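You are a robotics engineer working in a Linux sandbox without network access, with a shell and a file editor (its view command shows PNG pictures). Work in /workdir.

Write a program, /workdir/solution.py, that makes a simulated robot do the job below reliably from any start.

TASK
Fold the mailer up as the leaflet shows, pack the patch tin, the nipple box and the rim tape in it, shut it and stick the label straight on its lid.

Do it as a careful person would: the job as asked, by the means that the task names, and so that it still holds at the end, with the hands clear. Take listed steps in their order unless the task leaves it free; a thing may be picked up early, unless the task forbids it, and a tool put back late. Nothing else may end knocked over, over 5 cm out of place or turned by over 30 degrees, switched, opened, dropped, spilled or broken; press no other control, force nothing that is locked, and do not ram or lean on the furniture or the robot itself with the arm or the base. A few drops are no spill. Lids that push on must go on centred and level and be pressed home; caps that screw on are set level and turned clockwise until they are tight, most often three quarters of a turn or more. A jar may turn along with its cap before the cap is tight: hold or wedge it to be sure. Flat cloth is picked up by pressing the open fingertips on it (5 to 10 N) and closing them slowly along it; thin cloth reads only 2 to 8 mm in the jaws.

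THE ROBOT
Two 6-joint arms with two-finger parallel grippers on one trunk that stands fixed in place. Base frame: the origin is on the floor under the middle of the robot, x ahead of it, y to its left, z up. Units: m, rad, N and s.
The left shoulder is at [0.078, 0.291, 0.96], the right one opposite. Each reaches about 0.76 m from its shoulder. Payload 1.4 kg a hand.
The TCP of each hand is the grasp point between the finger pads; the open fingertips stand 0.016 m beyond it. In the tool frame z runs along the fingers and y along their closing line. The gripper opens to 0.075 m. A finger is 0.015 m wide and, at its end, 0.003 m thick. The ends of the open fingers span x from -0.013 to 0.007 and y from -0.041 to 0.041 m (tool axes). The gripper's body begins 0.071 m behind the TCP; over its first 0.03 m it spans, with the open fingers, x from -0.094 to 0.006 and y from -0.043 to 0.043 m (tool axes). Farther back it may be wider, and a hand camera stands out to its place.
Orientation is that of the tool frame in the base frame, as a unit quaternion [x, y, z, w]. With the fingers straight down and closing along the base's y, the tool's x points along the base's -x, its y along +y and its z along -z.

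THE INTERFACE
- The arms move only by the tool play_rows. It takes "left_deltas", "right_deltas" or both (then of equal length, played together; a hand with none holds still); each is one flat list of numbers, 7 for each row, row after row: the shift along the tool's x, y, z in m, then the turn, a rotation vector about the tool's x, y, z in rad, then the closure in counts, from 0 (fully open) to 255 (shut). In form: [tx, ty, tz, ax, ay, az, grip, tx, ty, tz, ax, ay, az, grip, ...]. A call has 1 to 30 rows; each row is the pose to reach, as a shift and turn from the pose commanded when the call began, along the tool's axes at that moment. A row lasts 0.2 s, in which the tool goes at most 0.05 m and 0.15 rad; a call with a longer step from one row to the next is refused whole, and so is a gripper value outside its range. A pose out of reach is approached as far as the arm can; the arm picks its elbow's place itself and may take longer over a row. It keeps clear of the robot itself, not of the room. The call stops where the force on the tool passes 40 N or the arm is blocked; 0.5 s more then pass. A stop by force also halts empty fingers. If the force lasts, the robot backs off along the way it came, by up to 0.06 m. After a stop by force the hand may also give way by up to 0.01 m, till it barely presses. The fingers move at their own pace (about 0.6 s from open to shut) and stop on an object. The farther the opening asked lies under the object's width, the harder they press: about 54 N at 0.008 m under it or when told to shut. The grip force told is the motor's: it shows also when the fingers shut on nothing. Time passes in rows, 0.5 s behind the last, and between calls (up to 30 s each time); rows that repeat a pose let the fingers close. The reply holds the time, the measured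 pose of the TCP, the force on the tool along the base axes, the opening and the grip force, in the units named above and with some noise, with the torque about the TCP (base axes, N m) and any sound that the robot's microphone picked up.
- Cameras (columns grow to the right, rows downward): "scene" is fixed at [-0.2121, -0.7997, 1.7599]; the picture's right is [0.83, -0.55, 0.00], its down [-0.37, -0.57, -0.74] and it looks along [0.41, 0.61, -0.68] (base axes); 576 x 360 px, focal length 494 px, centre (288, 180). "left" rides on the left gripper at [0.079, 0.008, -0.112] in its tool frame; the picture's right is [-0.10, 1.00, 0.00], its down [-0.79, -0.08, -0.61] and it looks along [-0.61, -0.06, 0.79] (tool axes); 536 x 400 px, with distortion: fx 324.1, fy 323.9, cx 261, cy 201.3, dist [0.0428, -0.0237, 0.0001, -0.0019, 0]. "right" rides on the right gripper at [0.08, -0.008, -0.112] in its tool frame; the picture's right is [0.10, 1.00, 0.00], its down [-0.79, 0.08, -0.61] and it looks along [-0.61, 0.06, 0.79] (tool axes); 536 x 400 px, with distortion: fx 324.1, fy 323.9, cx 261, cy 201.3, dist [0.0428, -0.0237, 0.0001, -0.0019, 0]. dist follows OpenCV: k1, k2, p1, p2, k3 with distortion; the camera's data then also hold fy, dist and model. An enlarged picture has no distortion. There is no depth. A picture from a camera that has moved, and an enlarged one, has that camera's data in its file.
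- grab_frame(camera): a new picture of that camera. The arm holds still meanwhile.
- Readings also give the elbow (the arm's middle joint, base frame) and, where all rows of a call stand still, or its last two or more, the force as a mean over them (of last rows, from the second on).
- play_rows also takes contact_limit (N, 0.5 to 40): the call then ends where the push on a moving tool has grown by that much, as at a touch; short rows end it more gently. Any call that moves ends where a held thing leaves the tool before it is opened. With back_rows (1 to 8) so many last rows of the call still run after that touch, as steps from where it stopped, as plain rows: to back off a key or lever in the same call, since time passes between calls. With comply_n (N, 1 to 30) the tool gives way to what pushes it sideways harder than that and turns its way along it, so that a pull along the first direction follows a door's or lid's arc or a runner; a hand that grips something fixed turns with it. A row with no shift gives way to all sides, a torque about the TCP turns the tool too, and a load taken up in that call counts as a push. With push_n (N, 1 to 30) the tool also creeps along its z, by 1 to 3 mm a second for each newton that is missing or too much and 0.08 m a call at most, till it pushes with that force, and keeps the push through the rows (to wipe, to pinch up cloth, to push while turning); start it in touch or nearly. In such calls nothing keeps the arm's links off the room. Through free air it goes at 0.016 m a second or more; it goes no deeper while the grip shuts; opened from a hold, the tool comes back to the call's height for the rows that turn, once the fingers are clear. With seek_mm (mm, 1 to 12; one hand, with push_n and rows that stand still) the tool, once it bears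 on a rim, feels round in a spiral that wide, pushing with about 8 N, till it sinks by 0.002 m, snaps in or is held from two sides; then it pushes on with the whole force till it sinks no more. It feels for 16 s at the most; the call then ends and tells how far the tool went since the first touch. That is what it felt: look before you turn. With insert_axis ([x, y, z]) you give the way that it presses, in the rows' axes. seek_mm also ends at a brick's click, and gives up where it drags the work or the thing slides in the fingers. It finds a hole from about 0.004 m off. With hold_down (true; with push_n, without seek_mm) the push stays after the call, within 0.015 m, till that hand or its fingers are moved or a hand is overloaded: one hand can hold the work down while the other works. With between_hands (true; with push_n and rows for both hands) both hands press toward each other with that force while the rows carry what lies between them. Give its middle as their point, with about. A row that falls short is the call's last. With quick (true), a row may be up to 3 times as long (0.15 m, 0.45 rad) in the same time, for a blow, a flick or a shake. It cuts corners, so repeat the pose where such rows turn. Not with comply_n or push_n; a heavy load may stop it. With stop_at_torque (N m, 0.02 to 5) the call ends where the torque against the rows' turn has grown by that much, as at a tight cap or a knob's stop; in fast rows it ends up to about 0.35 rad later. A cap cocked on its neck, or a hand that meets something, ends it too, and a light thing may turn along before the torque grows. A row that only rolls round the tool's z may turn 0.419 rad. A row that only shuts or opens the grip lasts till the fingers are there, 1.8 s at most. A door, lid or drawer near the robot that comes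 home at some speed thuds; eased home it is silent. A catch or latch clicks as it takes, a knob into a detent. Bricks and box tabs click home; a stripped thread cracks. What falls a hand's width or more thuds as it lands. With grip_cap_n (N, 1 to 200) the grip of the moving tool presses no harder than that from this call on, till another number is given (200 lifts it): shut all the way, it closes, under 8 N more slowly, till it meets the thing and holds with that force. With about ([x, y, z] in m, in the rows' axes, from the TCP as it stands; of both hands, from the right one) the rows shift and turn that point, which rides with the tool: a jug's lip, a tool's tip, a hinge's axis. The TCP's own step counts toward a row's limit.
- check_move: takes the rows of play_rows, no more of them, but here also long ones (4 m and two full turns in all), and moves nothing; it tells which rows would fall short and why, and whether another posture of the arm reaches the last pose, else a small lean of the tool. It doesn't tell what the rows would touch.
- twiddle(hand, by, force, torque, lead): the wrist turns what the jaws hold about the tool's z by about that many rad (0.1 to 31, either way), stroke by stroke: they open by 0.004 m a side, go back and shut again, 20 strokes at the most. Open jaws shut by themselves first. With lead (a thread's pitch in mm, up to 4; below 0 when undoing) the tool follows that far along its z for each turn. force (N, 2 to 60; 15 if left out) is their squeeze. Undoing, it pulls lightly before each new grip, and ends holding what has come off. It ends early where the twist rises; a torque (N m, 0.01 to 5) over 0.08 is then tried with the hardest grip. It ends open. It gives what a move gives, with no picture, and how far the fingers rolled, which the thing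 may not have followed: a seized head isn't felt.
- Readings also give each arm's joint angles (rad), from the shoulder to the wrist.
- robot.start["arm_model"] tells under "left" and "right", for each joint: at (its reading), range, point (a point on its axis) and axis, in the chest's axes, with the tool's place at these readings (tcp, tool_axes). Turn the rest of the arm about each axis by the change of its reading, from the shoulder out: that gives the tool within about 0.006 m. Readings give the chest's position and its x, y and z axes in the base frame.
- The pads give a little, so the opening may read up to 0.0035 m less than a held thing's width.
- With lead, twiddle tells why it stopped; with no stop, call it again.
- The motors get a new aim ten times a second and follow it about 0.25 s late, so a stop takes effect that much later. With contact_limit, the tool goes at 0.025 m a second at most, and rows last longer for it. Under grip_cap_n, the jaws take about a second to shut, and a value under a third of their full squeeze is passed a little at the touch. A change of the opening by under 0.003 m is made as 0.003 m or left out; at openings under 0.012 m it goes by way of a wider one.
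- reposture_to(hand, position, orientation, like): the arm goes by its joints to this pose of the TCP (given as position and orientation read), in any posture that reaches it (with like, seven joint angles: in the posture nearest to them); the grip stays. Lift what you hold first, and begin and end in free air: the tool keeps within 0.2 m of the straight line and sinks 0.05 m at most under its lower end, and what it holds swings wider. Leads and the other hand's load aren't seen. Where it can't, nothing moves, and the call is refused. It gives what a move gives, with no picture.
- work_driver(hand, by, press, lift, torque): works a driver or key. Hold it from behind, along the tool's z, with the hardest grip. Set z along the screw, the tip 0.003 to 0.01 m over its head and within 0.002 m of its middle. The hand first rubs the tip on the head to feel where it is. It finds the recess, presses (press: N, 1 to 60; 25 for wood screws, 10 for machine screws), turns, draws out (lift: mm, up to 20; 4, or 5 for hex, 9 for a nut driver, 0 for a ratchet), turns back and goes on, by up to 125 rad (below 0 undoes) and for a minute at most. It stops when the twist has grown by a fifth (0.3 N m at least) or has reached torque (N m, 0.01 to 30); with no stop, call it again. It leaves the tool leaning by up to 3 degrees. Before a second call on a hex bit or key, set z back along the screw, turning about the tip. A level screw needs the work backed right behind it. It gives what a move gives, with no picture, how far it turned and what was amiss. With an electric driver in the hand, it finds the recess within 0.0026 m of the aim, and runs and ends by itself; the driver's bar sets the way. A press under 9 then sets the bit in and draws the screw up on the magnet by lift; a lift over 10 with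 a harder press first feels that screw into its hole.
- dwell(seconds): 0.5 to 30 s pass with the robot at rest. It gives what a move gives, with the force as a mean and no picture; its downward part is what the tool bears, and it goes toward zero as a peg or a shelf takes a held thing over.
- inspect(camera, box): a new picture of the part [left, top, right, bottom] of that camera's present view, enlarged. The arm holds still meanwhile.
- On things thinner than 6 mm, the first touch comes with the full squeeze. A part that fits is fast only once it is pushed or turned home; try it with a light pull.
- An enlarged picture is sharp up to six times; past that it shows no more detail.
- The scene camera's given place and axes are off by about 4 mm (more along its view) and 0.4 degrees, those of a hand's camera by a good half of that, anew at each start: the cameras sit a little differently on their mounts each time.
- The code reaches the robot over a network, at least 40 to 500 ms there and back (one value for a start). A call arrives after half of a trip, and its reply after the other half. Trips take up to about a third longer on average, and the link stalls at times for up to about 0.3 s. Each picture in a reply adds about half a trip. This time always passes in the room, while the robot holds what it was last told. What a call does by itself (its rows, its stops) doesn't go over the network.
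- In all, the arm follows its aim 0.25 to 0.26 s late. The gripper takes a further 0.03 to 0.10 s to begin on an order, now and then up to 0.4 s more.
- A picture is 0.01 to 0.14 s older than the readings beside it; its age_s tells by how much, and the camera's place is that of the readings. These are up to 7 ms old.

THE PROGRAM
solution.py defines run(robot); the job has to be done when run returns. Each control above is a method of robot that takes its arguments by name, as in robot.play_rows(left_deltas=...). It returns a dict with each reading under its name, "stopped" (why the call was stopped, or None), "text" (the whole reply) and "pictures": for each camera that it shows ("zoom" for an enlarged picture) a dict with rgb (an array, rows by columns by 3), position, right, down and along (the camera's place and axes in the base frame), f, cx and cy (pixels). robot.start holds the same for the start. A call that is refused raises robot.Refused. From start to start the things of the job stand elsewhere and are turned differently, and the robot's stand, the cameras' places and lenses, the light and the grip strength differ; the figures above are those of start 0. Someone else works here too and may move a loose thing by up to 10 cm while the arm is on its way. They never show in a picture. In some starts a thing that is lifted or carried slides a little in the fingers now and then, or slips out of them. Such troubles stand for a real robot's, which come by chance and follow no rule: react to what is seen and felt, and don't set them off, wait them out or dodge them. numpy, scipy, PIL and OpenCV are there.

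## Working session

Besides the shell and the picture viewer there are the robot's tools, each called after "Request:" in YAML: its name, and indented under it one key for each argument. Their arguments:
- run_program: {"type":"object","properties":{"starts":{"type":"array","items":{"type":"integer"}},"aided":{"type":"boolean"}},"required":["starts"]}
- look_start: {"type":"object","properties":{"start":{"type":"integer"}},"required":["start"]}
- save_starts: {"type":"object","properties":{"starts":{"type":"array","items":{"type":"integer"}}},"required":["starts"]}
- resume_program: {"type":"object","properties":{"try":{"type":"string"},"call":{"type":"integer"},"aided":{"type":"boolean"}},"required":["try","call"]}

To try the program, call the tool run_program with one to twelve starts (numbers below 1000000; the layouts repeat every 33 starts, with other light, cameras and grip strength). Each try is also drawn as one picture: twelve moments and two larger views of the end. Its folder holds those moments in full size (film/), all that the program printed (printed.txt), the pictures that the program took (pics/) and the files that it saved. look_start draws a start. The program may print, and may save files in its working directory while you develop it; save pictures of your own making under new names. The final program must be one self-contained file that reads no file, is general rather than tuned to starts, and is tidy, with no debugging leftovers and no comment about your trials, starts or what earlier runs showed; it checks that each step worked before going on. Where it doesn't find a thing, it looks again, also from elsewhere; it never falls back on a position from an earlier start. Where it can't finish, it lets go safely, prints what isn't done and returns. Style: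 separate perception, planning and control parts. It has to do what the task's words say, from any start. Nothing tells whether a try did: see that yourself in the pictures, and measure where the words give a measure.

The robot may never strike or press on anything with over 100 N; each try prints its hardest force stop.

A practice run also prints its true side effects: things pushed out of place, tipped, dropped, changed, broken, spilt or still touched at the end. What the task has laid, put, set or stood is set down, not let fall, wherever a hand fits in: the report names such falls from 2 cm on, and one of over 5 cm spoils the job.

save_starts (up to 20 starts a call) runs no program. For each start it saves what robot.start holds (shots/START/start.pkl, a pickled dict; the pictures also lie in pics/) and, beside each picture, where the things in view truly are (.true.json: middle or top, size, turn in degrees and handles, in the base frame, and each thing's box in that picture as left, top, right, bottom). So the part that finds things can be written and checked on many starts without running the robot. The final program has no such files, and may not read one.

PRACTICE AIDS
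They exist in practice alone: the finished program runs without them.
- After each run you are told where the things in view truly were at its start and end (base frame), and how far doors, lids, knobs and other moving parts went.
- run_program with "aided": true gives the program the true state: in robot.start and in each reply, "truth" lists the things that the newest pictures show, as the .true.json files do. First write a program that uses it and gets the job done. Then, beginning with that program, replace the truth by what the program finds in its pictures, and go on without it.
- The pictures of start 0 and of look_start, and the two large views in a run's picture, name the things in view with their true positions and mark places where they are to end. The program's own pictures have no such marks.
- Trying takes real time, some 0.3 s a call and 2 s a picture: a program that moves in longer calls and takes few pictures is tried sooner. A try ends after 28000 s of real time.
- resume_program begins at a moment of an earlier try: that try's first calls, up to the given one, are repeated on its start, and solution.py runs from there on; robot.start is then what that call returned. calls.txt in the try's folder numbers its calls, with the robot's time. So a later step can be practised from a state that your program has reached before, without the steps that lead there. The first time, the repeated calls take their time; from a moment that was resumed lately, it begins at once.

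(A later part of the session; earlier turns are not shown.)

```bash
cd /workdir && cat p/c_model.py p/d_space.py
```

```text
# ---------------------------------------------------------------- model of the mailer
# Its frame: x to its right, y to its back, z up, from the middle of the base panel.
# A panel's frame: x from its crease outward, y out of its inner face, z along the crease.

CARD = 3 * MM
SIDES = (1, -1)


class Panel:
    def __init__(self, parent, crease, outward, outline):
        self.parent = parent
        out = vec(*outward, 0)
        self.flat = pose(vec(*crease, 0) * MM, np.stack([out, EZ, np.cross(out, EZ)], 1))
        shape = apply(inv(self.flat), vec(*np.array(outline).T, 0) * MM)[:, [0, 2]]
        self.shape = shape if cv2.contourArea(shape.astype(np.float32) * 1000, True) > 0 else shape[::-1]
        self.length, self.low, self.high = shape[:, 0].max(), shape[:, 1].min(), shape[:, 1].max()
        face = grid(np.arange(shape[:, 0].min() + 0.008, self.length, 0.012), np.arange(self.low + 0.008, self.high, 0.012)).T
        self.points = self.lift(np.vstack([rim_points(self.shape, 0.008)[0], face[inside(self.shape, face)]]))

    @staticmethod
    def lift(points, height=0.0):
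        return vec(points[..., 0], height, points[..., 1])


def cut_blank():
    """The die line in mm. Panels at the sides are named with their side: 1 right, -1 left."""
    def whole(half):
        return half + [(-x, y) for x, y in half[::-1] if x]

    panels = {
        "base": Panel(None, (0, 0), (1, 0), whole([(88.2, -56.5), (88.2, 56.5)])),
        "front": Panel("base", (0, -56.5), (0, -1),
                       whole([(84.8, -56.5), (84.8, -129.2), (11, -129.2), (9.3, -123.4), (5.3, -119.5), (0, -118.2)])),
        "back": Panel("base", (0, 56.5), (0, 1), whole([(84.8, 56.5), (84.8, 129.2)])),
        "lid": Panel("back", (0, 129.2), (0, 1), whole([(76.6, 129.2), (76.6, 237.5)])),
        "flap": Panel("lid", (0, 237.5), (0, 1),
                      whole([(71.9, 237.5), (71.9, 283), (70.5, 291), (65.4, 299), (58, 303.8), (50, 305.3)]))}
    ear = [(84.8, 60), (132, 60), (136, 64), (136, 111), (111, 125.2), (84.8, 127)]
    wing = [(76.6, 131.8), (87, 133.3), (94.2, 135.8), (107.5, 143), (117.5, 151.6), (129.2, 164.2), (139.5, 178.3),
            (139.5, 209.5), (76.6, 231.5)]
    strips = {"outer": [(88.2, 56.4), (93, 57.7), (161.3, 57.7)], "top": [(161.3, 53.5), (168, 53.3)],
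              "inner": [(168, 53.3), (237, 50.5), (237, 41), (239.5, 38.5), (239.5, 21), (237, 18.5)]}
    for side in SIDES:
        for wall, end in (("front", -1), ("back", 1)):
            panels[wall + " ear", side] = Panel(wall, (84.8 * side, 88 * end), (side, 0), np.array(ear) * [side, end])
        panels["wing", side] = Panel("lid", (76.6 * side, 194), (side, 0), np.array(wing) * [side, 1])
        parent = "base"
        for name, half in strips.items():
            outline = np.array(half + [(x, -y) for x, y in half[::-1]]) * [side, 1]
            panels[name, side] = Panel(parent, (half[0][0] * side, 0), (side, 0), outline)
            parent = name, side
    return panels


PANELS = cut_blank()
CREASES = list(PANELS)[1:]
SLOT = np.array([(78.6, 18.5), (78.6, 41), (83.4, 41), (83.4, 18.5)]) * MM
LINKS = {name: inv(PANELS[PANELS[name].parent].flat) @ PANELS[name].flat for name in CREASES}


class Mailer:
    """The mailer's pose and fold angles."""

    def __init__(self, T, angles=None):
        self.T = T
        self.angles = angles or dict.fromkeys(CREASES, 0.0)

    def __getitem__(self, name):
        return self.angles[name]

    def bent(self, changes, T=None):
        return Mailer(self.T if T is None else T, {**self.angles, **changes})

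    def frames(self):
        frames = {"base": self.T @ PANELS["base"].flat}
        for name in CREASES:
            frames[name] = frames[PANELS[name].parent] @ LINKS[name] @ turn(EZ, self.angles[name])
        return frames

    def frame(self, name):
        if name == "base":
            return self.T @ PANELS["base"].flat
        return self.crease(name) @ turn(EZ, self.angles[name])

    def crease(self, name):
        """The panel's frame as if it were not folded."""
        return self.frame(PANELS[name].parent) @ LINKS[name]

    def points(self):
        return self.parted([])[1]

    def parted(self, names):
        """Points on these panels, and points on all others."""
        points = {name: apply(frame, PANELS[name].points) for name, frame in self.frames().items()}
        return [np.vstack([np.zeros((0, 3))] + [P for name, P in points.items() if (name in names) == which]) for which in (True, False)]


def sprung(angle):
    """The angle to which a crease springs back from its deepest fold."""
    return max(0.0, 0.65 * angle - 9)


def kind(name):
    return name if isinstance(name, str) else name[0]


# ---------------------------------------------------------------- model of the spares

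class Spare:
    """A thing to pack. Its frame T stands under its middle, with x along its length.
    Its slot is a place in the mailer, where the jaws hold it along the mailer's x, turned by `spin` from its own x."""

    def __init__(self, name, size, slot, spin, nudge=0):
        self.name, self.size, self.slot, self.spin, self.nudge = name, np.array(size) * MM, shift(*np.array(slot) * MM, CARD / 2), spin, nudge * MM
        self.round = size[0] == size[1]
        angle = np.arange(0, 360, 15)
        self.outline = (vec(cosd(angle), sind(angle)) if self.round else np.array([(1, 1), (-1, 1), (-1, -1), (1, -1)])) * self.size[:2] / 2
        self.T = None

    def points(self):
        rim = rim_points(self.outline, 0.008)[0]
        return apply(self.T, np.vstack([vec(*(share * rim).T, z) for share, z in ((1, 0.004), (1, self.size[2]), (0.5, self.size[2]))]))


def spares():
    return [Spare("rim tape", (52, 52, 16), (27, 26), 0, -5), Spare("nipple box", (58, 40, 17), (24, -23), 0, -5),
            Spare("patch tin", (70, 42, 16), (-41, 4), 90)]


# ---------------------------------------------------------------- model of the label and its feeder
# The label's frame: x to its right, y to the top of its text, z out of its face. It bends between thirds of its sides.

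LABEL = np.array([100, 92]) * MM
THIRD = LABEL / 3
SQUARE = np.array([(1, 1), (-1, 1), (-1, -1), (1, -1)]) / 2


def bent_corner(side, roll, tilt):
    """The frame of a front corner of the label when its side is raised by `roll` and its front by `tilt`."""
    return shift(side * THIRD[0] / 2) @ turn(EY, -side * roll) @ shift(0, -THIRD[1] / 2) @ turn(EX, -tilt)


def feeder_points(label):
    """Points on the feeder and its lip, from the pose of the label on it."""
    lip = grid(np.linspace(-0.052, 0.052, 27), (-0.0305, -0.026), (-0.002, 0)).T
    return np.vstack([block_points(label @ shift(0, 0.0365, -0.075), (0.12, 0.118, 0.075), 0.01), apply(label, lip)])


def label_place(mailer):
    """Where the label belongs on the shut lid."""
    return mailer.T @ shift(0.012, 0, PANELS["back"].length + CARD / 2)

# ---------------------------------------------------------------- model of the free space

SHELF = np.array([0.145, 0.42, 0.85])


def stand_distance(P):
    """Clearance of points from the shelf that carries the arms, and from the mast on it."""
    beyond = vec(P[..., 0], np.abs(P[..., 1]), P[..., 2]) - SHELF
    return np.minimum(norm(beyond.clip(0)) + beyond.max(-1).clip(None, 0) - 0.019, norm(P[..., :2]) - 0.035)


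def finger_distance(P, opening):
    """Rough signed distance of points in the tool frame from the fingers."""
    x, y, up = P[..., 0], np.abs(P[..., 1]) - opening / 2, 0.016 - P[..., 2]
    slant = np.minimum((-x - 0.0045 - up) * 0.71, (-x + 0.06 - 2.2 * up) * 0.41)
    outer = y - 0.003 - np.maximum(0.17 * up, 0.33 * up - 0.0045)
    return np.maximum.reduce([-up, up - 0.08, x - 0.0065, -x - 0.094, slant, 0.04 * up - y, outer])


def body_distance(P, opening):
    """Rough signed distance of points in the tool frame from the gripper's body, its motor and the camera."""
    x, y, z = P[..., 0], np.abs(P[..., 1]), P[..., 2]
    plate = np.maximum.reduce([np.abs(x + 0.044) - 0.05, y - np.maximum(0.043, opening / 2 + 0.024), np.abs(z + 0.075) - 0.013])
    motor = np.maximum(np.hypot(x + 0.044, y) - 0.03, np.abs(z + 0.14) - 0.055)
    camera = np.maximum.reduce([np.abs(x - 0.042) - 0.057, y - 0.02, np.abs(z + 0.12) - 0.016])
    return np.minimum.reduce([plate, motor, camera])


def line_distance(P, a, b):
    """The least distance of the points from each line between a and b."""
    way = b - a
    length = dot(way, way)[..., None]
    ahead = way @ P.T - dot(way, a)[..., None]
    along = np.clip(ahead / length, 0, 1)
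    squares = dot(P, P) - 2 * a @ P.T + dot(a, a)[..., None] + along * (along * length - 2 * ahead)
    return np.sqrt(squares.min(-1, initial=1.0).clip(0))


def hand_parts(opening):
    """Points on the hand's convex parts, in the tool frame: lower and upper fingers, plate, motor, camera."""
    half = opening / 2 / MM
    wide = max(43, half + 24)
    levels = [grid(xs, np.add(ys, half), [z]).T for xs, ys, z in (((-4.5, 6.5), (0, 3), 16), ((-29, 6.5), (1, 8), -12),
                                                                 ((-56, -25, 6.5), (2, 17), -40), ((-93, -44, 6.5), (3, 22), -54))]
    fingers = [np.vstack(part) * [1, side, 1] for part in (levels[:3], levels[2:]) for side in SIDES]
    plate = grid((-94, -60, -27, 6.5), (-wide, -wide / 2, 0, wide / 2, wide), (-62, -88)).T
    angle, z = grid(np.arange(0, 360, 45), (-110, -135, -160, -190))
    camera = grid((-15, 25, 65, 99), (-20, 20), (-104, -136)).T
    return [part * MM for part in (*fingers, plate, vec(-44 + 30 * cosd(angle), 30 * sind(angle), z), camera)]


def arm_parts(arm, q, opening):
    """Points on the convex parts of a hand and its arm."""
    ball, T = unit(np.vstack([np.eye(3), -np.eye(3), grid(SIDES, SIDES, SIDES).T])), arm.true(q)
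    parts = [apply(T, part) for part in hand_parts(opening)]
    for a, b, radius in zip(*arm.linkage.bones(q), BONE_RADII):
        spine = np.linspace(a, b, 2 + int(norm(b - a) / 0.035))
        parts += [np.vstack([c + radius * ball, d + radius * ball]) for c, d in zip(spine, spine[1:])]
    return parts


def arm_points(arm, q, opening):
    return np.unique(np.vstack(arm_parts(arm, q, opening)), axis=0)


class Space:
    """Tells how much clearance postures have from the table, the robot and the things that stand about."""

    def __init__(self, table):
        self.table, self.front = table, 0.0
        self.things = {}

    def fixed(self, without=()):
        return np.vstack([np.zeros((0, 3))] + [points for name, points in self.things.items() if name not in without])

    def own_margin(self, arm, q, T, opening):
        """Clearance from the joints' limits, the table (but for the fingertips), the robot's stand and the upper arm."""
        local = np.vstack(hand_parts(opening))
        hand = apply(T, local)
        starts, ends = arm.linkage.bones(q)
        joints, shoulder, upper = ends[..., 2:, :], starts[..., :1, :], ends[..., :1, :] - starts[..., :1, :]
        along = (dot(hand - shoulder, upper) / dot(upper, upper)).clip(-0.2, 1)
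        low = hand[..., 2] - self.table + np.interp(local[:, 2], [-0.04, -0.012, 0.016], [0, 0.01, 1])
        hand_room = np.minimum.reduce([low, stand_distance(hand), norm(hand - shoulder - along[..., None] * upper) - 0.056])
        joint_room = np.minimum(joints[..., 2] - self.table, stand_distance(joints)) - BONE_RADII[2:]
        return np.minimum.reduce([arm.linkage.room(q) * 0.12, hand_room.min(-1), joint_room.min(-1)])

    @staticmethod
    def hand_margin(T, opening, points, fingers=True):
        """Clearance of the hand from the points."""
        if not len(points):
            return np.full(T.shape[:-2], 1.0)
        local = apply(inv(T).astype(np.float32), points.astype(np.float32))
        distance = body_distance(local, opening)
        return (np.minimum(distance, finger_distance(local, opening)) if fingers else distance).min(-1)

    def arm_margin(self, arm, q, T, opening, points, fingers=True):
        """Clearance of the hand and the arm from the points."""
        bones = line_distance(points, *arm.linkage.bones(q)) - BONE_RADII
        return np.minimum(self.hand_margin(T, opening, points, fingers), bones.min(-1))

    def margin(self, arm, T, opening, points, touched=None, other=None, q=None, spare=0.0):
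        """The least of all clearances for each pose. The fingers may meet the points in `touched`;
        `other` are points on the other arm. The robot's own limits count as so much roomier as `spare` says."""
        shape = T.shape[:-2]
        T = T.reshape(-1, 4, 4)
        q = arm.solve(T) if q is None else q.reshape(-1, 6)
        result = self.own_margin(arm, q, T, opening) + spare
        for group, fingers, kept in ((other, True, 0.018 - spare), (points, True, 0.0), (touched, False, 0.0)):
            alive = np.flatnonzero(result > -0.004)
            for i in (np.array_split(alive, len(alive) // 200 + 1) if group is not None and len(alive) else ()):
                result[i] = np.minimum(result[i], self.arm_margin(arm, q[i], T[i], opening, group, fingers) - kept)
        return result.reshape(shape)

    def route(self, arm, goal, opening, points, other):
        """Legs from the arm's aim to the goal posture: out of the narrows, through free air, and into the narrows."""
        def margin(q):
            T = arm.true(q)
            load = apply(T, TIP[None] if arm.load is None else arm.load)
            room = np.minimum(self.margin(arm, T, opening, points, other=other, q=q, spare=0.012), load[..., 2].min(-1) - self.table)
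            return room if arm.load is None else np.minimum(room, np.minimum(tree.query(load)[0], stand_distance(load)).min(-1))

        def stand_off(q):
            if margin(q) > 0.028:
                return q
            ways = unit(grid(*[(-1, -0.4, 0, 0.4, 1)] * 2, (0, 0.4, 1)).T)
            tracks = arm.solve(pose(ways[:, None] * np.linspace(0.01, 0.07, 7)[:, None]) @ arm.true(q))
            room = margin(tracks).clip(None, 0.028)
            best = np.argmax(room.sum(1) + 3 * room.min(1) + 2 * room[:, -1])
            return tracks[best, room[best].argmax()]

        def clear(wanted, *stations):
            return margin(np.vstack([np.linspace(a, b, 2 + int(np.abs(b - a).max() / 0.05)) for a, b in zip(stations, stations[1:])])).min() > wanted

        tree = cKDTree(np.vstack([points, other]))
        start, end, random = stand_off(arm.aim_q), stand_off(goal), np.random.default_rng(0)
        for wanted in np.minimum((0.022, 0.012), margin(np.array([start, end])).min() - 0.003):
            if clear(wanted, start, end):
                return [start], [end], [goal]
            for count, shares in ((150, (0.5,)), (400, (0.1, 0.9))):
                scale = np.linspace(0.25, 1.5, count)[:, None, None]
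                stray = scale * (random.normal(size=(count, len(shares), 6)) * [0.06, 0.06, 0.04, 0.25, 0.25, 0.25] + [0, 0, 0.08, 0, 0, 0])
                middle = arm.true(start + np.array(shares)[:, None] * (end - start))
                q = arm.solve(pose(middle[..., :3, 3] + stray[..., :3], rot(stray[..., 3:]) @ middle[..., :3, :3]))
                for stations in q[margin(q).min(1) > wanted][:40]:
                    if clear(wanted, start, *stations, end):
                        return [start], [*stations, end], [goal]
        raise Trouble(f"the {arm.side} hand finds no free way to {np.round(arm.true(goal)[:3, 3], 3)}")
```

```bash
cd /workdir && cat p/e_rig.py p/h_plan.py p/j_job.py
```

```text
# ---------------------------------------------------------------- control

ROW = 0.2


class Stopped(Trouble):
    """A move ended early, against something."""


class Rig:
    """Moves both arms along paths of true hand poses."""

    def __init__(self, robot):
        self.robot = robot
        self.left, self.right = self.arms = [Arm(side, robot.start) for side in ("left", "right")]
        self.sounds = []

    def other(self, arm):
        return self.right if arm is self.left else self.left

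    def take(self, reply):
        for arm in self.arms:
            arm.read(reply)
        self.sounds += [sound for line in reply["text"].splitlines() if line.startswith("heard:") for sound in line[6:].split(",")]
        return reply["stopped"] or ("out of reach" if "short by" in reply["text"] else None)

    @staticmethod
    def paced(arm, stations, speed, spin):
        """Rows of motor angles from the first station through the others, at an even pace."""
        q = np.vstack(stations)
        q = np.vstack([np.linspace(a, b, 1 + int(np.abs(b - a).max() / 0.04), endpoint=False) for a, b in zip(q, q[1:])] + [q[-1]])
        T = arm.linkage.forward(q)[0]
        distance, angle = gap(T[:-1], T[1:])
        cost = np.maximum.reduce([distance / speed, angle / spin, np.abs(np.diff(q, axis=0)).max(1) / 0.9, 0 * angle + 1e-6])
        clock = np.r_[0, np.cumsum(cost)]
        ticks = np.linspace(0, clock[-1], 1 + int(np.ceil(clock[-1] / ROW)))[1:]
        return np.stack([np.interp(ticks, clock, joint) for joint in q.T], 1)

    def play(self, tracks, openings=None, **options):
        """Plays rows of motor angles for one arm or both; tells whether that ended at a touch that was looked for."""
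        count = max(len(track) for track in tracks.values())
        for first in range(0, count, 30):
            rows, index = {}, np.arange(first, min(count, first + 30))
            for arm, track in tracks.items():
                q = np.asarray(track)[np.minimum(index, len(track) - 1)]
                opening = np.atleast_1d((openings or {}).get(arm, arm.opening))
                opening = np.clip(opening[np.minimum(index, len(opening) - 1)], 0, OPEN)
                steps = untwist(inv(arm.linkage.forward(arm.aim_q)[0]) @ arm.linkage.forward(q)[0])
                rows[arm.side + "_deltas"] = np.c_[steps, 255 * (1 - opening / OPEN)].ravel().tolist()
                arm.aim_q, arm.opening = q[-1], float(opening[-1])
                arm.trail += list(q)
            stopped = self.take(self.robot.play_rows(**rows, **options))
            if stopped:
                for arm in tracks:
                    arm.aim_q = arm.q
                    del arm.trail[len(arm.trail) - len(index) + np.abs(np.array(arm.trail[-len(index):]) - arm.q).max(1).argmin():]
                if "contact_limit" in options:
                    return True
                raise Stopped(stopped)
        return False

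    def rows(self, arm, stations, speed=0.08, spin=0.6):
        """Rows that take the hand along straight lines through the poses."""
        T = np.concatenate([arm.aim[None], np.reshape(stations, (-1, 4, 4))])
        distance, angle = gap(T[:-1], T[1:])
        counts = 1 + np.maximum(distance / 0.015, angle / 0.08).astype(int)
        q = arm.solve(np.concatenate([blend(a, b, np.arange(1, n + 1) / n) for a, b, n in zip(T, T[1:], counts)]))
        if arm.linkage.room(q[-1]) < -0.1 or arm.linkage.room(q).min() < -0.15:
            raise Trouble(f"the {arm.side} hand cannot reach {np.round(T[-1, :3, 3], 3)}")
        return self.paced(arm, [arm.aim_q, q], speed, spin)

    def move(self, arm, *stations, speed=0.08, spin=0.6, opening=None, **options):
        rows = self.rows(arm, np.concatenate([np.reshape(T, (-1, 4, 4)) for T in stations]), speed, spin)
        return self.play({arm: rows}, None if opening is None else {arm: opening}, **options)

    def trim(self, arm, T, within=0.001):
        """Makes up for what the soft joints leave between the hand and the pose; gives that allowance."""
        for _ in range(3):
            miss = arm.solve(T) - arm.q
            if norm(place(arm.at, TIP) - place(T, TIP)) < within and gap(arm.at, T)[1] < 0.02:
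                break
            self.play({arm: [arm.aim_q + 0.8 * miss]})
        return arm.aim @ inv(T)

    def swing(self, arm, legs, opening=None):
        """Goes by the joints along a route's legs, fast only on the middle one; the fingers move on that one too."""
        rows, openings, arm.trail = [arm.aim_q], [], [arm.aim_q]
        for leg, speed, width in zip(legs, (0.06, 0.2, 0.05), (None, opening, opening)):
            if np.abs(np.array(leg) - rows[-1]).max() > 1e-6 or leg is legs[1]:
                rows += list(self.paced(arm, [rows[-1], *leg], speed, 0.68))
                openings += [arm.opening if width is None else width] * (len(rows) - 1 - len(openings))
        self.play({arm: rows[1:]}, {arm: openings})

    def retreat(self, arm, length=0.06):
        """Goes back by so much along the way that the hand came."""
        if arm.trail:
            way = np.array(arm.trail[::-1])
            far = np.flatnonzero(gap(arm.true(way), arm.at)[0] > length)
            self.play({arm: self.paced(arm, [arm.aim_q, way[:far[0] + 1 if len(far) else None]], 0.06, 0.5)})

    def grip(self, arm, opening, **options):
        return self.play({arm: [arm.aim_q]}, {arm: opening}, **options)

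    def wait(self, seconds):
        self.take(self.robot.dwell(seconds=seconds))


# ---------------------------------------------------------------- planning

def leaning(lean, toward, roll):
    """Tool orientations whose wrist leans from the vertical toward a heading, with the camera's side toward another."""
    up = vec(sind(lean) * cosd(toward), sind(lean) * sind(toward), cosd(lean))
    tilt = rot(unit(np.cross(EZ, up)) * np.radians(lean)[..., None])
    return tilt @ axes(-EZ, vec(cosd(roll), sind(roll), 0))


def hiding(arm, T, eye, points):
    """The share of the points that the arm hides from the eye, for each of its poses."""
    starts, ends = arm.linkage.bones(arm.solve(T))
    spine = np.concatenate([np.linspace(starts, ends, 5, axis=2).reshape(len(T), -1, 3), apply(T, grid((-0.05, 0.03), [0], (-0.1, -0.04)).T)], 1)
    return (norm(np.cross(spine[:, :, None] - eye, unit(points - eye))) < 0.055).any(1).mean(1)


def rest_pose(arm, eye, points):
    """A pose high up on the arm's own side in which it hides the least of these points from the eye."""
    x, y, lean = grid((0.2, 0.26, 0.32), (0.2, 0.3, 0.4, 0.5), (0, 30))
    z, home = 0.99 + lean * 0.002, np.degrees(np.arctan2(arm.linkage.foot[1] - y * arm.sign, arm.linkage.foot[0] - x))
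    T = pose(vec(x, y * arm.sign, z), leaning(lean, home, home))
    return T[np.argmin(hiding(arm, T, eye, points) + 9 * (arm.linkage.room(arm.solve(T)) < 0.08) + 0.2 * norm(vec(x - 0.24, y - 0.36, z - 0.99)))]


def watch_pose(space, arm, eye, mailer):
    """A pose at the mailer's side from which the hand sees it, out of the way of the other hand and of the eye."""
    x, y, z, lean, roll = grid((-0.15, -0.1, -0.05, 0), (0.19, 0.23, 0.27), (0.17, 0.21, 0.25), (0, 12, 24, 36), (-20, 0, 20))
    away, middle = np.degrees(np.arctan2(arm.sign * y, x - 0.01)), place(mailer.T, [0, 0.01, 0.05])
    T = pose(mailer.T[:3, 3] + vec(x, arm.sign * y, z), leaning(lean, away, away + roll))
    points, sight = mailer.points()[::4], place(inv(T), middle) - arm.mount[:3, 3]
    tight = np.maximum(0.025 - space.margin(arm, T, OPEN, np.vstack([space.fixed(), points])), 0)
    cost = 3 * hiding(arm, T, eye, points[::4]) + 3 * norm(unit(sight) - unit([-0.43, 0, 0.9])) + norm(sight) + np.abs(x + 0.07)
    return T[np.argmin(cost + 100 * tight + 10 * (0.13 - arm.sign * T[:, 1, 3]).clip(0))]


def viewpoints(arm, target, distances):
    """Hand poses from which its camera looks down at the target."""
    lean, toward, roll, distance = grid((10, 25, 40, 55), np.arange(0, 360, 30), np.arange(0, 360, 30), distances)
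    R = leaning(lean, toward, roll)
    sight = R @ unit([-0.5, 0, 0.87])
    return pose(target - sight * distance[:, None] - R @ arm.mount[:3, 3], R)[sight[:, 2] < -0.72]


def survey_poses(space, arm, blank, other, count):
    """Poses as unlike as may be from which a hand sees the flat blank, in the order of a short tour."""
    T = viewpoints(arm, place(blank, [0, 0.03, 0]), (0.27, 0.33))
    hand = apply(T, np.vstack(hand_parts(OPEN)))
    T = T[(hand[..., 2].min(1) > space.table + 0.11) & (hand[..., 0].max(1) < 0.64)]
    T = T[space.margin(arm, T, OPEN, space.fixed(), other=other) > 0.025]
    q = arm.solve(T)
    apart = norm((q[:, None] - q[None]) * [1, 1, 1, 1.2, 1.5, 0.6])
    chosen = [int(norm(q - arm.aim_q).argmin())]
    while len(chosen) < count:
        chosen.append(int(apart[chosen].min(0).argmax()))
    tours = [[chosen[0], *order] for order in itertools.permutations(chosen[1:])]
    return T[min(tours, key=lambda tour: np.abs(np.diff(q[tour + chosen[:1]], axis=0)).max(1).sum())]

# ---------------------------------------------------------------- the job

TABLE = 0.73


class Bench:
    """What is known of the bench, and the moves and looks that all steps share."""

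    def __init__(self, robot):
        self.rig = Rig(robot)
        self.eyes = Eyes(self.rig)
        self.space = Space(TABLE)
        self.planner = Planner(self.space, self.rig.arms)
        self.mailer = self.holder = None

    def others(self, arm):
        other = self.rig.other(arm)
        return arm_points(other, other.aim_q, other.opening)

    def obstacles(self):
        return np.vstack([self.space.fixed()] + ([self.mailer.points()] if self.mailer else []))

    def go(self, arm, T, opening=None):
        """Takes a hand through free air to a pose."""
        legs = self.space.route(arm, arm.solve(T), max(arm.opening, opening or 0), self.obstacles(), self.others(arm))
        self.rig.swing(arm, legs, opening)

    def rest(self, arm):
        """Takes a hand out of the way; once the mailer is known, to where the hand sees it."""
        eye = self.eyes.wide.T[:3, 3]
        T = watch_pose(self.space, arm, eye, self.mailer) if self.mailer else rest_pose(arm, eye, self.middle())
        distance, angle = gap(arm.aim, T)
        if distance > 0.03 or angle > 0.1:
            self.go(arm, T)

    def look(self, *worked):
        """Measures the mailer anew; `worked` are the creases that were bent since the last look."""
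        for arm in sorted(self.rig.arms, key=lambda arm: arm.aim[2, 3]):
            self.rest(arm)
        self.views = [self.eyes.scene(self.mailer.points(), 0.03)] + [self.eyes.hand(arm) for arm in self.rig.arms]
        self.track = Track(self.mailer, self.views, worked)
        self.mailer = self.track.mailer

    def middle(self):
        """Points all over the part of the table that both hands reach."""
        return grid(np.linspace(0.22, 0.72, 9), np.linspace(-0.3, 0.35, 11), [self.space.table]).T

    def survey(self):
        """Finds the blank and, from how the cameras see it, the errors of both arms and of the scene camera."""
        rig, eyes = self.rig, self.eyes
        for arm in sorted(rig.arms, key=lambda arm: -arm.sign * arm.aim[1, 3]):
            self.rest(arm)
        blank = Mailer(find_blank(eyes.scene(self.middle(), 0.04), self.space.table)[0][1])
        wide = eyes.scene(blank.points(), 0.04)
        blank = Fit(blank, [wide], doubts(0.03, 4), (25, 16, 10, 6, 4, 3, 2, 2)).mailer
        sightings, tips, fingertips = {arm: [] for arm in rig.arms}, {arm: [] for arm in rig.arms}, {}
        for arm in rig.arms:
            for T in survey_poses(self.space, arm, blank.T, self.others(arm), 7):
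                self.go(arm, T, OPEN)
                view = eyes.hand(arm)
                seen = sight_blank(view, blank, len(sightings[arm]) < 3)
                tips[arm].append(sight_fingertips(view, arm.mount))
                fingertips[arm] = np.ma.median(np.ma.masked_invalid(tips[arm]), 0).filled(np.nan)
                if seen:
                    sightings[arm].append((view, *seen))
                    blank.T, self.misfit = adjust(rig.arms, sightings, fingertips, blank.T)
            self.rest(arm)
        self.debug = sightings, tips
        fit = Fit(blank, [wide], doubts(), (20, 14, 9, 6, 4, 3, 2, 2))
        eyes.scene_error = wide.T @ twist(fit.cameras[0]) @ inv(wide.T) @ eyes.scene_error
        eyes.scene_doubt = np.r_[[0.0003] * 3, [0.0003] * 3]
        self.mailer, self.space.front = blank, blank.points()[:, 0].min()
```

```bash
cd /workdir && sed -n 1,290p p/i_strokes.py
```

```text
class Strokes:
    """Candidates for one piece of work by one hand: the same stations, each with its stage of the work,
    the opening and the mailer's shape there, but with other hand poses."""

    def __init__(self, touched, cost=0.0):
        self.touched, self.cost = touched, cost
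        self.stations = []

    def add(self, stage, T, opening, shape):
        self.stations.append((stage, T, opening, shape))

    def clearances(self, space, arm, other, floor):
        """Each candidate's least clearance; one that falls under the floor is not followed further."""
        least = np.where(self.cost + np.zeros(len(self.stations[0][1])) < 1, 1.0, -1.0)
        for _, T, opening, shape in self.stations[::4] + self.stations[2::4] + self.stations[1::2]:
            alive = least > floor
            least[~alive] -= 0.001
            if alive.any():
                touched, card = shape.parted(self.touched)
                points = np.vstack([space.fixed(), card[card[:, 2] > space.table + 0.005]])
                least[alive] = np.minimum(least[alive], space.margin(arm, T[alive], opening, points, touched, other))
        return least


class Stroke:
    """The candidate that was picked."""

    def __init__(self, arm, strokes, index, room, worth):
        self.arm, self.room, self.worth, self.panel, self.hold = arm, room, worth, strokes.touched[0], None
        self.stages, poses, self.openings, self.shapes = zip(*strokes.stations)
        self.poses = np.array([T[index] for T in poses])

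    def __getitem__(self, stage):
        return self.poses[[name == stage for name in self.stages]]

    def shapes_in(self, stage):
        return [shape for name, shape in zip(self.stages, self.shapes) if name == stage]

    def opening(self, stage):
        return self.openings[self.stages.index(stage)]

    def swept(self, stage=None):
        """Points that the arm passes, in all stages or in one."""
        stations = zip(self.stages, self.arm.solve(self.poses), self.openings)
        return thinned(np.vstack([arm_points(self.arm, q, opening) for name, q, opening in stations if stage in (None, name)]), 0.02)


def search(space, arm, make, bounds, other=None):
    """The stroke with the most room for its cost that `make` gives for values within the bounds.
    `other` are the points that the other arm takes up, if it is at work."""
    random, (low, high) = np.random.default_rng(0), np.array(bounds, float).T
    x, floor = random.uniform(low, high, (700, len(low))), -0.004
    for spread in (0.12, 0.06, 0.03, 0.0):
        strokes = make(*x.T)
        room = strokes.clearances(space, arm, other, floor)
        worth = np.minimum(room, 0.016) - strokes.cost + np.minimum(room - 0.006, 0) * 3
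        order = np.argsort(-worth)
        stroke, floor = Stroke(arm, strokes, order[0], room[order[0]], worth[order[0]]), max(floor, min(room[order[:6]].min() - 0.002, 0.006))
        stroke.x, stroke.strokes, stroke.index = x[order[0]], strokes, order[0]
        if room.max() < -0.045:
            break
        x = x[np.tile(order[:6], 20)]
        x[6:] = np.clip(x[6:] + spread * (high - low) * random.normal(size=x[6:].shape), low, high)
    return stroke


def course(mailer, *changes, step=12):
    """The shapes on the mailer's way through the changes of its angles."""
    shapes = [mailer]
    for change in changes:
        start = shapes[-1]
        count = int(np.ceil(max(abs(value - start[name]) for name, value in change.items()) / step))
        shapes += [start.bent({name: start[name] + (value - start[name]) * k / count for name, value in change.items()})
                   for k in range(1, count + 1)]
    return shapes


def thinned(points, cell):
    return points[np.unique(np.round(points / cell).astype(int), axis=0, return_index=True)[1]]


def clasp(x, z, slant, flip):
    """The tool in a panel's frame, with the tips at (x, z) on both faces; it comes in over the free end,
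    slanted toward the panel's z by so many degrees. The sign of `flip` tells which way round it is."""
    back = vec(cosd(slant), 0, sind(slant))
    R = axes(-back, np.where(flip < 0, -1, 1)[..., None] * np.cross(back, EY))
    return pose(vec(x, 0, z) - R @ TIP, R)


def prod(x, y, tilt, aside, z, slant, flip):
    """The tool in a crease's frame, closing across the crease. A point at the fingers' ends, `aside` of their middle,
    is at (x, y, z), and the tool stands like a panel that is folded by `tilt`."""
    return shift(x, y, 0) @ turn(EZ, tilt) @ shift(5.5 * MM * np.abs(sind(slant)), -aside, 0) @ clasp(0, z, slant, flip)


def tilted(mailer, right, back, roll):
    """Tool orientations that lean by so many degrees to the mailer's right and back."""
    return mailer.T[:3, :3] @ leaning(np.hypot(right, back), np.degrees(np.arctan2(back, right)), roll)


def free_edge(name):
    return 69 * MM if kind(name) == "inner" else PANELS[name].length


def pinches(mailer, name, lift, z, slant, flip):
    """One fingertip stands by the crease of a lying panel, the other at its free edge, and the hand rolls over the first."""
    length = free_edge(name) * cosd(mailer[name])
    span = min(OPEN, length + 3 * MM)
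    level, C = 90 - np.degrees(CARD / span), mailer.crease(name)
    strokes = Strokes([name], np.abs(slant) * 0.0004 + np.abs(z) * 0.02 + (name == "front") * (np.abs(z) < 0.026))
    stations = [("in", 0.006, 0.02 + free_edge(name) * sind(mailer[name] + 12), 0), ("down", 0.006, 0, 0), ("down", 0, 0, 0)]
    stations += [("roll", 0, 0, roll) for roll in np.linspace(0, lift, 5)] + [("out", 0.006, 0.04, lift)]
    for stage, x, y, roll in stations:
        T = C @ prod(length - span + x, CARD / 2 + y, level + roll, span / 2, z, slant, flip)
        strokes.add(stage, T, span, mailer.bent({name: mailer[name] + roll}))
    return strokes


def turnings(mailer, name, ahead, there, back, along, slant, flip, depth=0.022):
    """The jaws go over a panel's cut edge (so far along it), shut, lead the card through the shapes `there` and `back`,
    and leave. They come in turned `ahead` of the panel, so that its edge lies on one finger and its face under the other."""
    index = np.flatnonzero((RIM_PANEL == list(PANELS).index(name)) & (RIM_CREASE < 0))
    index = index[(along * (len(index) - 1)).astype(int)]
    rim, outward, way = RIM_POINT[index][:, [0, 2]], RIM_OUTWARD[index][:, [0, 2]], vec(cosd(slant), sind(slant))
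    tips = rim - depth * way
    pad = [tips + up * way + across * way[:, ::-1] * [1, -1] for up in (-0.004, 0.6 * depth) for across in (-0.008, 0.008)]
    good = (dot(way, outward) > 0.45) & inside(PANELS[name].shape, np.array(pad)).all(0) & (tips[:, 0] > 0.018)
    strokes, grip, edge = Strokes([name], 1.0 * ~good), clasp(*tips.T, slant, flip), rim[:, 0]
    opening = 0.018 + depth * np.tan(np.radians(abs(ahead))) if ahead else 0.03
    T = mailer.frame(name) @ shift(edge) @ turn(EZ, ahead) @ shift(-edge, (edge - tips[:, 0]) * np.tan(np.radians(ahead)) / 2) @ grip
    strokes.add("in", T @ shift(z=-depth - 0.015), opening, mailer)
    strokes.add("over", T, opening, mailer)
    for stage, shape in [("there", shape) for shape in there] + [("back", shape) for shape in back]:
        T = shape.frame(name) @ grip
        strokes.add(stage, T, CARD, shape)
    strokes.add("open", T, 0.036, shape)
    strokes.add("out", T @ shift(z=-depth - 0.015), 0.036, shape)
    return strokes


def against(F, outline, T, opening=0.0):
    """The poses T, shifted square to a panel till a finger just touches its outer face;
    also the fingers' points in the panel's frame, with a height of -1 where they are beside it."""
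    up, side, share = grid(np.arange(0, 0.06, 0.004), SIDES, (0, 0.5, 1))
    across = side * (opening / 2 + 0.003 + np.maximum(0.17 * up, 0.33 * up - 0.0045))
    local = apply(inv(F) @ T, vec(0.0065 - share * (0.011 + up), across, TIP[2] - up))
    local[..., 1] = np.where(inside(outline, local[..., [0, 2]]), local[..., 1], -1)
    depth = np.maximum(local[..., 1].max(-1), -0.003) + CARD / 2
    return pose(-depth[:, None] * F[..., :3, 1]) @ T, local - (depth[:, None, None] - CARD / 2) * EY


def sweeps(shapes, name, reaches, z, *leans, foot=None):
    """The shut fingers go behind a panel, push on its outer face through the shapes and let it spring back.
    The leans are the tool's (to the right, to the back, roll) at first, and their change on the way. Where it leans over
    the panel, the fingers bear on the free edge. Where the panel stands on a wall that could give way, they slide down
    to that wall's `foot`, which draws the wall shut."""
    first, change, length = np.array(leans[:3]), np.array(leans[3:]), PANELS[name].length
    strokes = Strokes([name], norm(change.T) * 0.00003 + (name == "front") * (np.abs(z) < 0.026))
    stations = [("there", *pair) for pair in zip(np.linspace(0, 1, len(shapes)), shapes)]
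    stations += [("back", *station[1:]) for station in stations[-2::-1] if station[2][name] > sprung(shapes[-1][name]) - 22]
    for stage, share, shape in stations:
        F, R, reach = shape.frame(name), tilted(shape, *(first + share * change)), np.interp(share, (0, 0.6, 1), reaches)
        back = -R[..., 2] @ F[:3, :3]
        ahead = np.degrees(np.arctan2(back[:, 1], back[:, 0])).clip(0) * (foot is None)
        strokes.cost = strokes.cost + 0.00003 * ahead + (ahead > 70)
        if foot is not None:
            height = np.interp(shape[name], (0, 65, 125), (0.012, 0.02, 0.004)) if stage == "there" else 0.005
            z = foot - np.sign(foot) * (height + np.abs(R[:, 2, :2]) @ [0.0055, 0.003])
        F = F @ shift(length) @ turn(EZ, ahead) @ shift(-length)
        T, fingers = against(F, PANELS[name].shape, pose(place(F, vec(reach, 0, z)) - R @ TIP, R))
        if foot is not None and stage == "there":
            above = np.abs(fingers[..., 2] - z[:, None])
            lever = np.where(fingers[..., 1] > -0.002 - 0.1 * above, above / fingers[..., 0].clip(0.005), 0).max(1)
            strokes.cost = strokes.cost + 0.02 * (lever * max(-cosd(shape[name]), 0.4) - 0.25).clip(0)
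        if not share:
            under = pose(-0.009 * F[:, :3, 1]) @ T
            strokes.add("in", pose((length - reach + 0.012) * F[:, :3, 0]) @ under, 0.0, shape)
            strokes.add("under", under, 0.0, shape)
        strokes.add(stage, T, 0.0, shape)
    return strokes


def rolled(side, outer, over):
    """The angles of a side wall whose top and inner wall are bent over by so much together."""
    return {("outer", side): outer, ("top", side): over / 2, ("inner", side): over / 2}


def tipped(mailer, side, angle=7):
    """The mailer raised at one side, about the other side's lower edge."""
    edge = shift(-side * PANELS["base"].length)
    changes = {("outer", -side): max(angle, mailer["outer", -side]), ("outer", side): -3}
    return mailer.bent(changes, mailer.T @ edge @ turn(EY, -side * angle) @ inv(edge))


def outer_face(mailer, C, name, reach):
    """Where a panel's outer face is, so far from its crease, in the cross-section that a crease's frame C has."""
    return place(inv(C) @ mailer.frame(name), [reach, -CARD / 2, 0])[:2]


def rolls(mailer, side, z, slant, flip):
    """The shut fingers go under the side panel, lift the inner wall and carry it over the outer wall. On the way they open,
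    so that one comes to stand behind the outer wall; then they go down to the tabs and close the two walls on each other.
    A side panel that lies on the table is first raised by tipping the mailer."""
    name, C = ("inner", side), mailer.crease(("outer", side))
    strokes = Strokes([name] + [(part, side) for part in ("top", "outer", "front ear", "back ear")], np.abs(slant) * 0.0001 + np.abs(z) * 0.05)
    raised, bent = mailer["outer", side], mailer["top", side] + mailer[name]

    def add(stage, corner, tilt, opening, aside, shape):
        strokes.add(stage, C @ prod(*corner, tilt, aside, z, slant, flip), opening, shape)

    def face(shape, reach):
        return outer_face(shape, C, name, reach)

    if raised < 25:
        start = tipped(mailer, side) if face(mailer, free_edge(name))[1] < 0.025 else mailer
        edge = face(start, free_edge(name))
        add("in", (edge[0] + 0.012, 0.008), 52, 0.0, 0.003, start)
        add("under", (edge[0] - 0.3 * edge[1] - 0.012, 0.008), 52, 0.0, 0.003, start)
    for outer, over in ((14, 8), (22, 22), (32, 38), (45, 52), (58, 62), (70, 70), (80, 80), (87, 95)):
        over = max(over, min(bent, 110))
        shape, tilt, opening = mailer.bent(rolled(side, outer, over)), np.interp(outer, (30, 70), (52, 62)), np.interp(outer, (45, 68), (0, 0.05))
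        way = max(outer + over, tilt + 10)
        corner = face(shape, free_edge(name)) - 0.036 * vec(cosd(way), sind(way))
        if outer > min(raised, 80) - 13:
            if not strokes.stations:
                add("in", corner + 0.045 * vec(cosd(tilt), sind(tilt)), tilt, opening, opening / 2 + 0.003, mailer)
            add("lift" if outer < 20 else "over", corner, tilt, opening, opening / 2 + 0.003, shape)
    for over, reach, tilt in ((115, 0.034, 64), (135, 0.038, 70), (148, 0.048, 80), (156, 0.065, 89), (178, 0.06, 90)):
        shape = mailer.bent(rolled(side, 90, over))
        corner = face(shape, reach)
        opening = (CARD / 2 - corner[0]) / sind(tilt)
        add("over" if over < 170 else "home", corner, tilt, opening, opening / 2, shape)
    strokes.add("out", shift(z=0.075) @ strokes.stations[-1][1], 0.024, shape)
    return strokes


def crimps(mailer, name, angle, z, slant, flip):
    """The open jaws come from the side, behind a wing. One finger pushes it forward and over, till the other stands
    behind the lid; then they close the wing on the lid as far as the angle."""
    C, strokes = mailer.crease(name), Strokes([name, "lid", "flap"], np.abs(z) * 0.1)
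    for fold in [mailer[name] - 12] + [fold for fold in (60, 82, 104, 124, 143, angle) if fold > mailer[name]]:
        x, y = outer_face(mailer.bent({name: fold}), C, name, 0.043)
        opening = y + CARD / 2 + np.interp(fold, (40, 104, 130), (0.025, 0.007, 0))
        T = C @ prod(x, y, 0, opening / 2 + 0.003 * (fold < 90), z, slant, flip)
        if not strokes.stations:
            strokes.add("in", T @ shift(z=-0.04), opening, mailer)
        strokes.add("over", T, opening, mailer.bent({name: max(fold, mailer[name])}))
    strokes.add("out", T @ shift(z=-0.085), 0.058, mailer.bent({name: sprung(angle) - 3}))
    return strokes


def tucks(mailer, z, slant, flip):
    """One fingertip leads the creased flap down and the lid with it, till the other comes to bear on the lid. Together they
    take the flap in behind the front wall. Then the first lets go and the second pushes the lid shut."""
    C, strokes = mailer.crease("lid"), Strokes(["lid", "flap"], np.abs(z) * 0.2 + np.abs(slant) * 0.0002)
    for lid, flap, tilt in ((0, 0, 0), (12, 68, 0), (20, 84, 0), (27, 100, -3), (33, 117, -5), (49, 117, 11), (65, 117, 27)):
        shape = mailer.bent({"lid": max(lid, mailer["lid"]), "flap": max(flap, mailer["flap"])})
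        corner, normal = outer_face(shape, C, "flap", 0.04), vec(-sind(shape["lid"]), cosd(shape["lid"]))
        opening = min(0.06, (normal @ corner + CARD / 2) / cosd(shape["lid"] - tilt) + 0.0004 * (117 - flap))
        T = C @ prod(*corner, tilt, opening / 2, z, slant, flip)
        if not lid:
            strokes.add("in", shift(z=0.03) @ T, opening, mailer)
        strokes.add("over" if flap < 100 else "pinch", T, opening, shape)
    reach = (corner + opening * vec(sind(tilt), -cosd(tilt))) @ vec(cosd(lid), sind(lid))
    for lid, flap, tilt, opening in ((67, 104, 14, 0.054), (70, 102, 5, 0.068), (80, 96, 0, 0.068), (90, 90, 0, 0.068)):
        shape = mailer.bent({"lid": lid, "flap": flap})
        T = C @ prod(*outer_face(shape, C, "lid", reach), tilt, -opening / 2, z, slant, flip)
        strokes.add("shut", T, opening, shape)
    strokes.add("out", shift(z=0.04) @ T, opening, shape)
    return strokes


def carries(mailer, spare, goal, spins, spin, along, slant, lean, tilt):
    """The jaws take a spare across its sides, turned by one of the `spins` from its x, and set it down at the goal, where they
    close along x and the hand leans toward -y. They may lean aside as they take it, and tilt it on an edge as they set it down."""
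    spin = spin if spare.round else np.array(spins)[(spin / 360 * len(spins)).astype(int) % len(spins)]
    width = np.where(spin % 180 == 0, *spare.size[:2])
    R = axes(vec(0, sind(slant), -cosd(slant)), -EY)
    height = 0.004 + 0.0055 * sind(slant) + width / 2 * np.abs(sind(lean))
    grip, wide = shift(z=height) @ pose(vec(0, along, 0) - R @ TIP, R), min(OPEN, spare.size[1 if spins == (90, 270) else 0] + 0.018)
    pick = spare.T @ turn(EZ, spin) @ shift(z=height) @ turn(EY, lean) @ shift(z=-height) @ grip
    edge = shift(np.sign(tilt) * width / 2)
    down = goal @ edge @ turn(EY, tilt) @ inv(edge) @ grip
    nudge, rise = pose(spare.nudge * goal[:3, 1]), shift(z=0.095)
    strokes = Strokes([None], 0.0003 * np.abs(lean) + 0.00015 * np.abs(tilt) + 0.2 * np.abs(along) + 0.0003 * (slant - 35).clip(0))
    for stage, T, opening in (("in", shift(z=0.045) @ pick, wide), ("pick", pick, wide), ("lift", rise @ pick, width.max()),
                              ("above", pose(-0.04 * goal[:3, 1]) @ rise @ down, width.max()), ("down", rise @ nudge @ down, width.max()),
                              ("down", shift(z=0.05) @ nudge @ down, width.max()), ("down", shift(z=0.004) @ nudge @ down, width.max()),
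```

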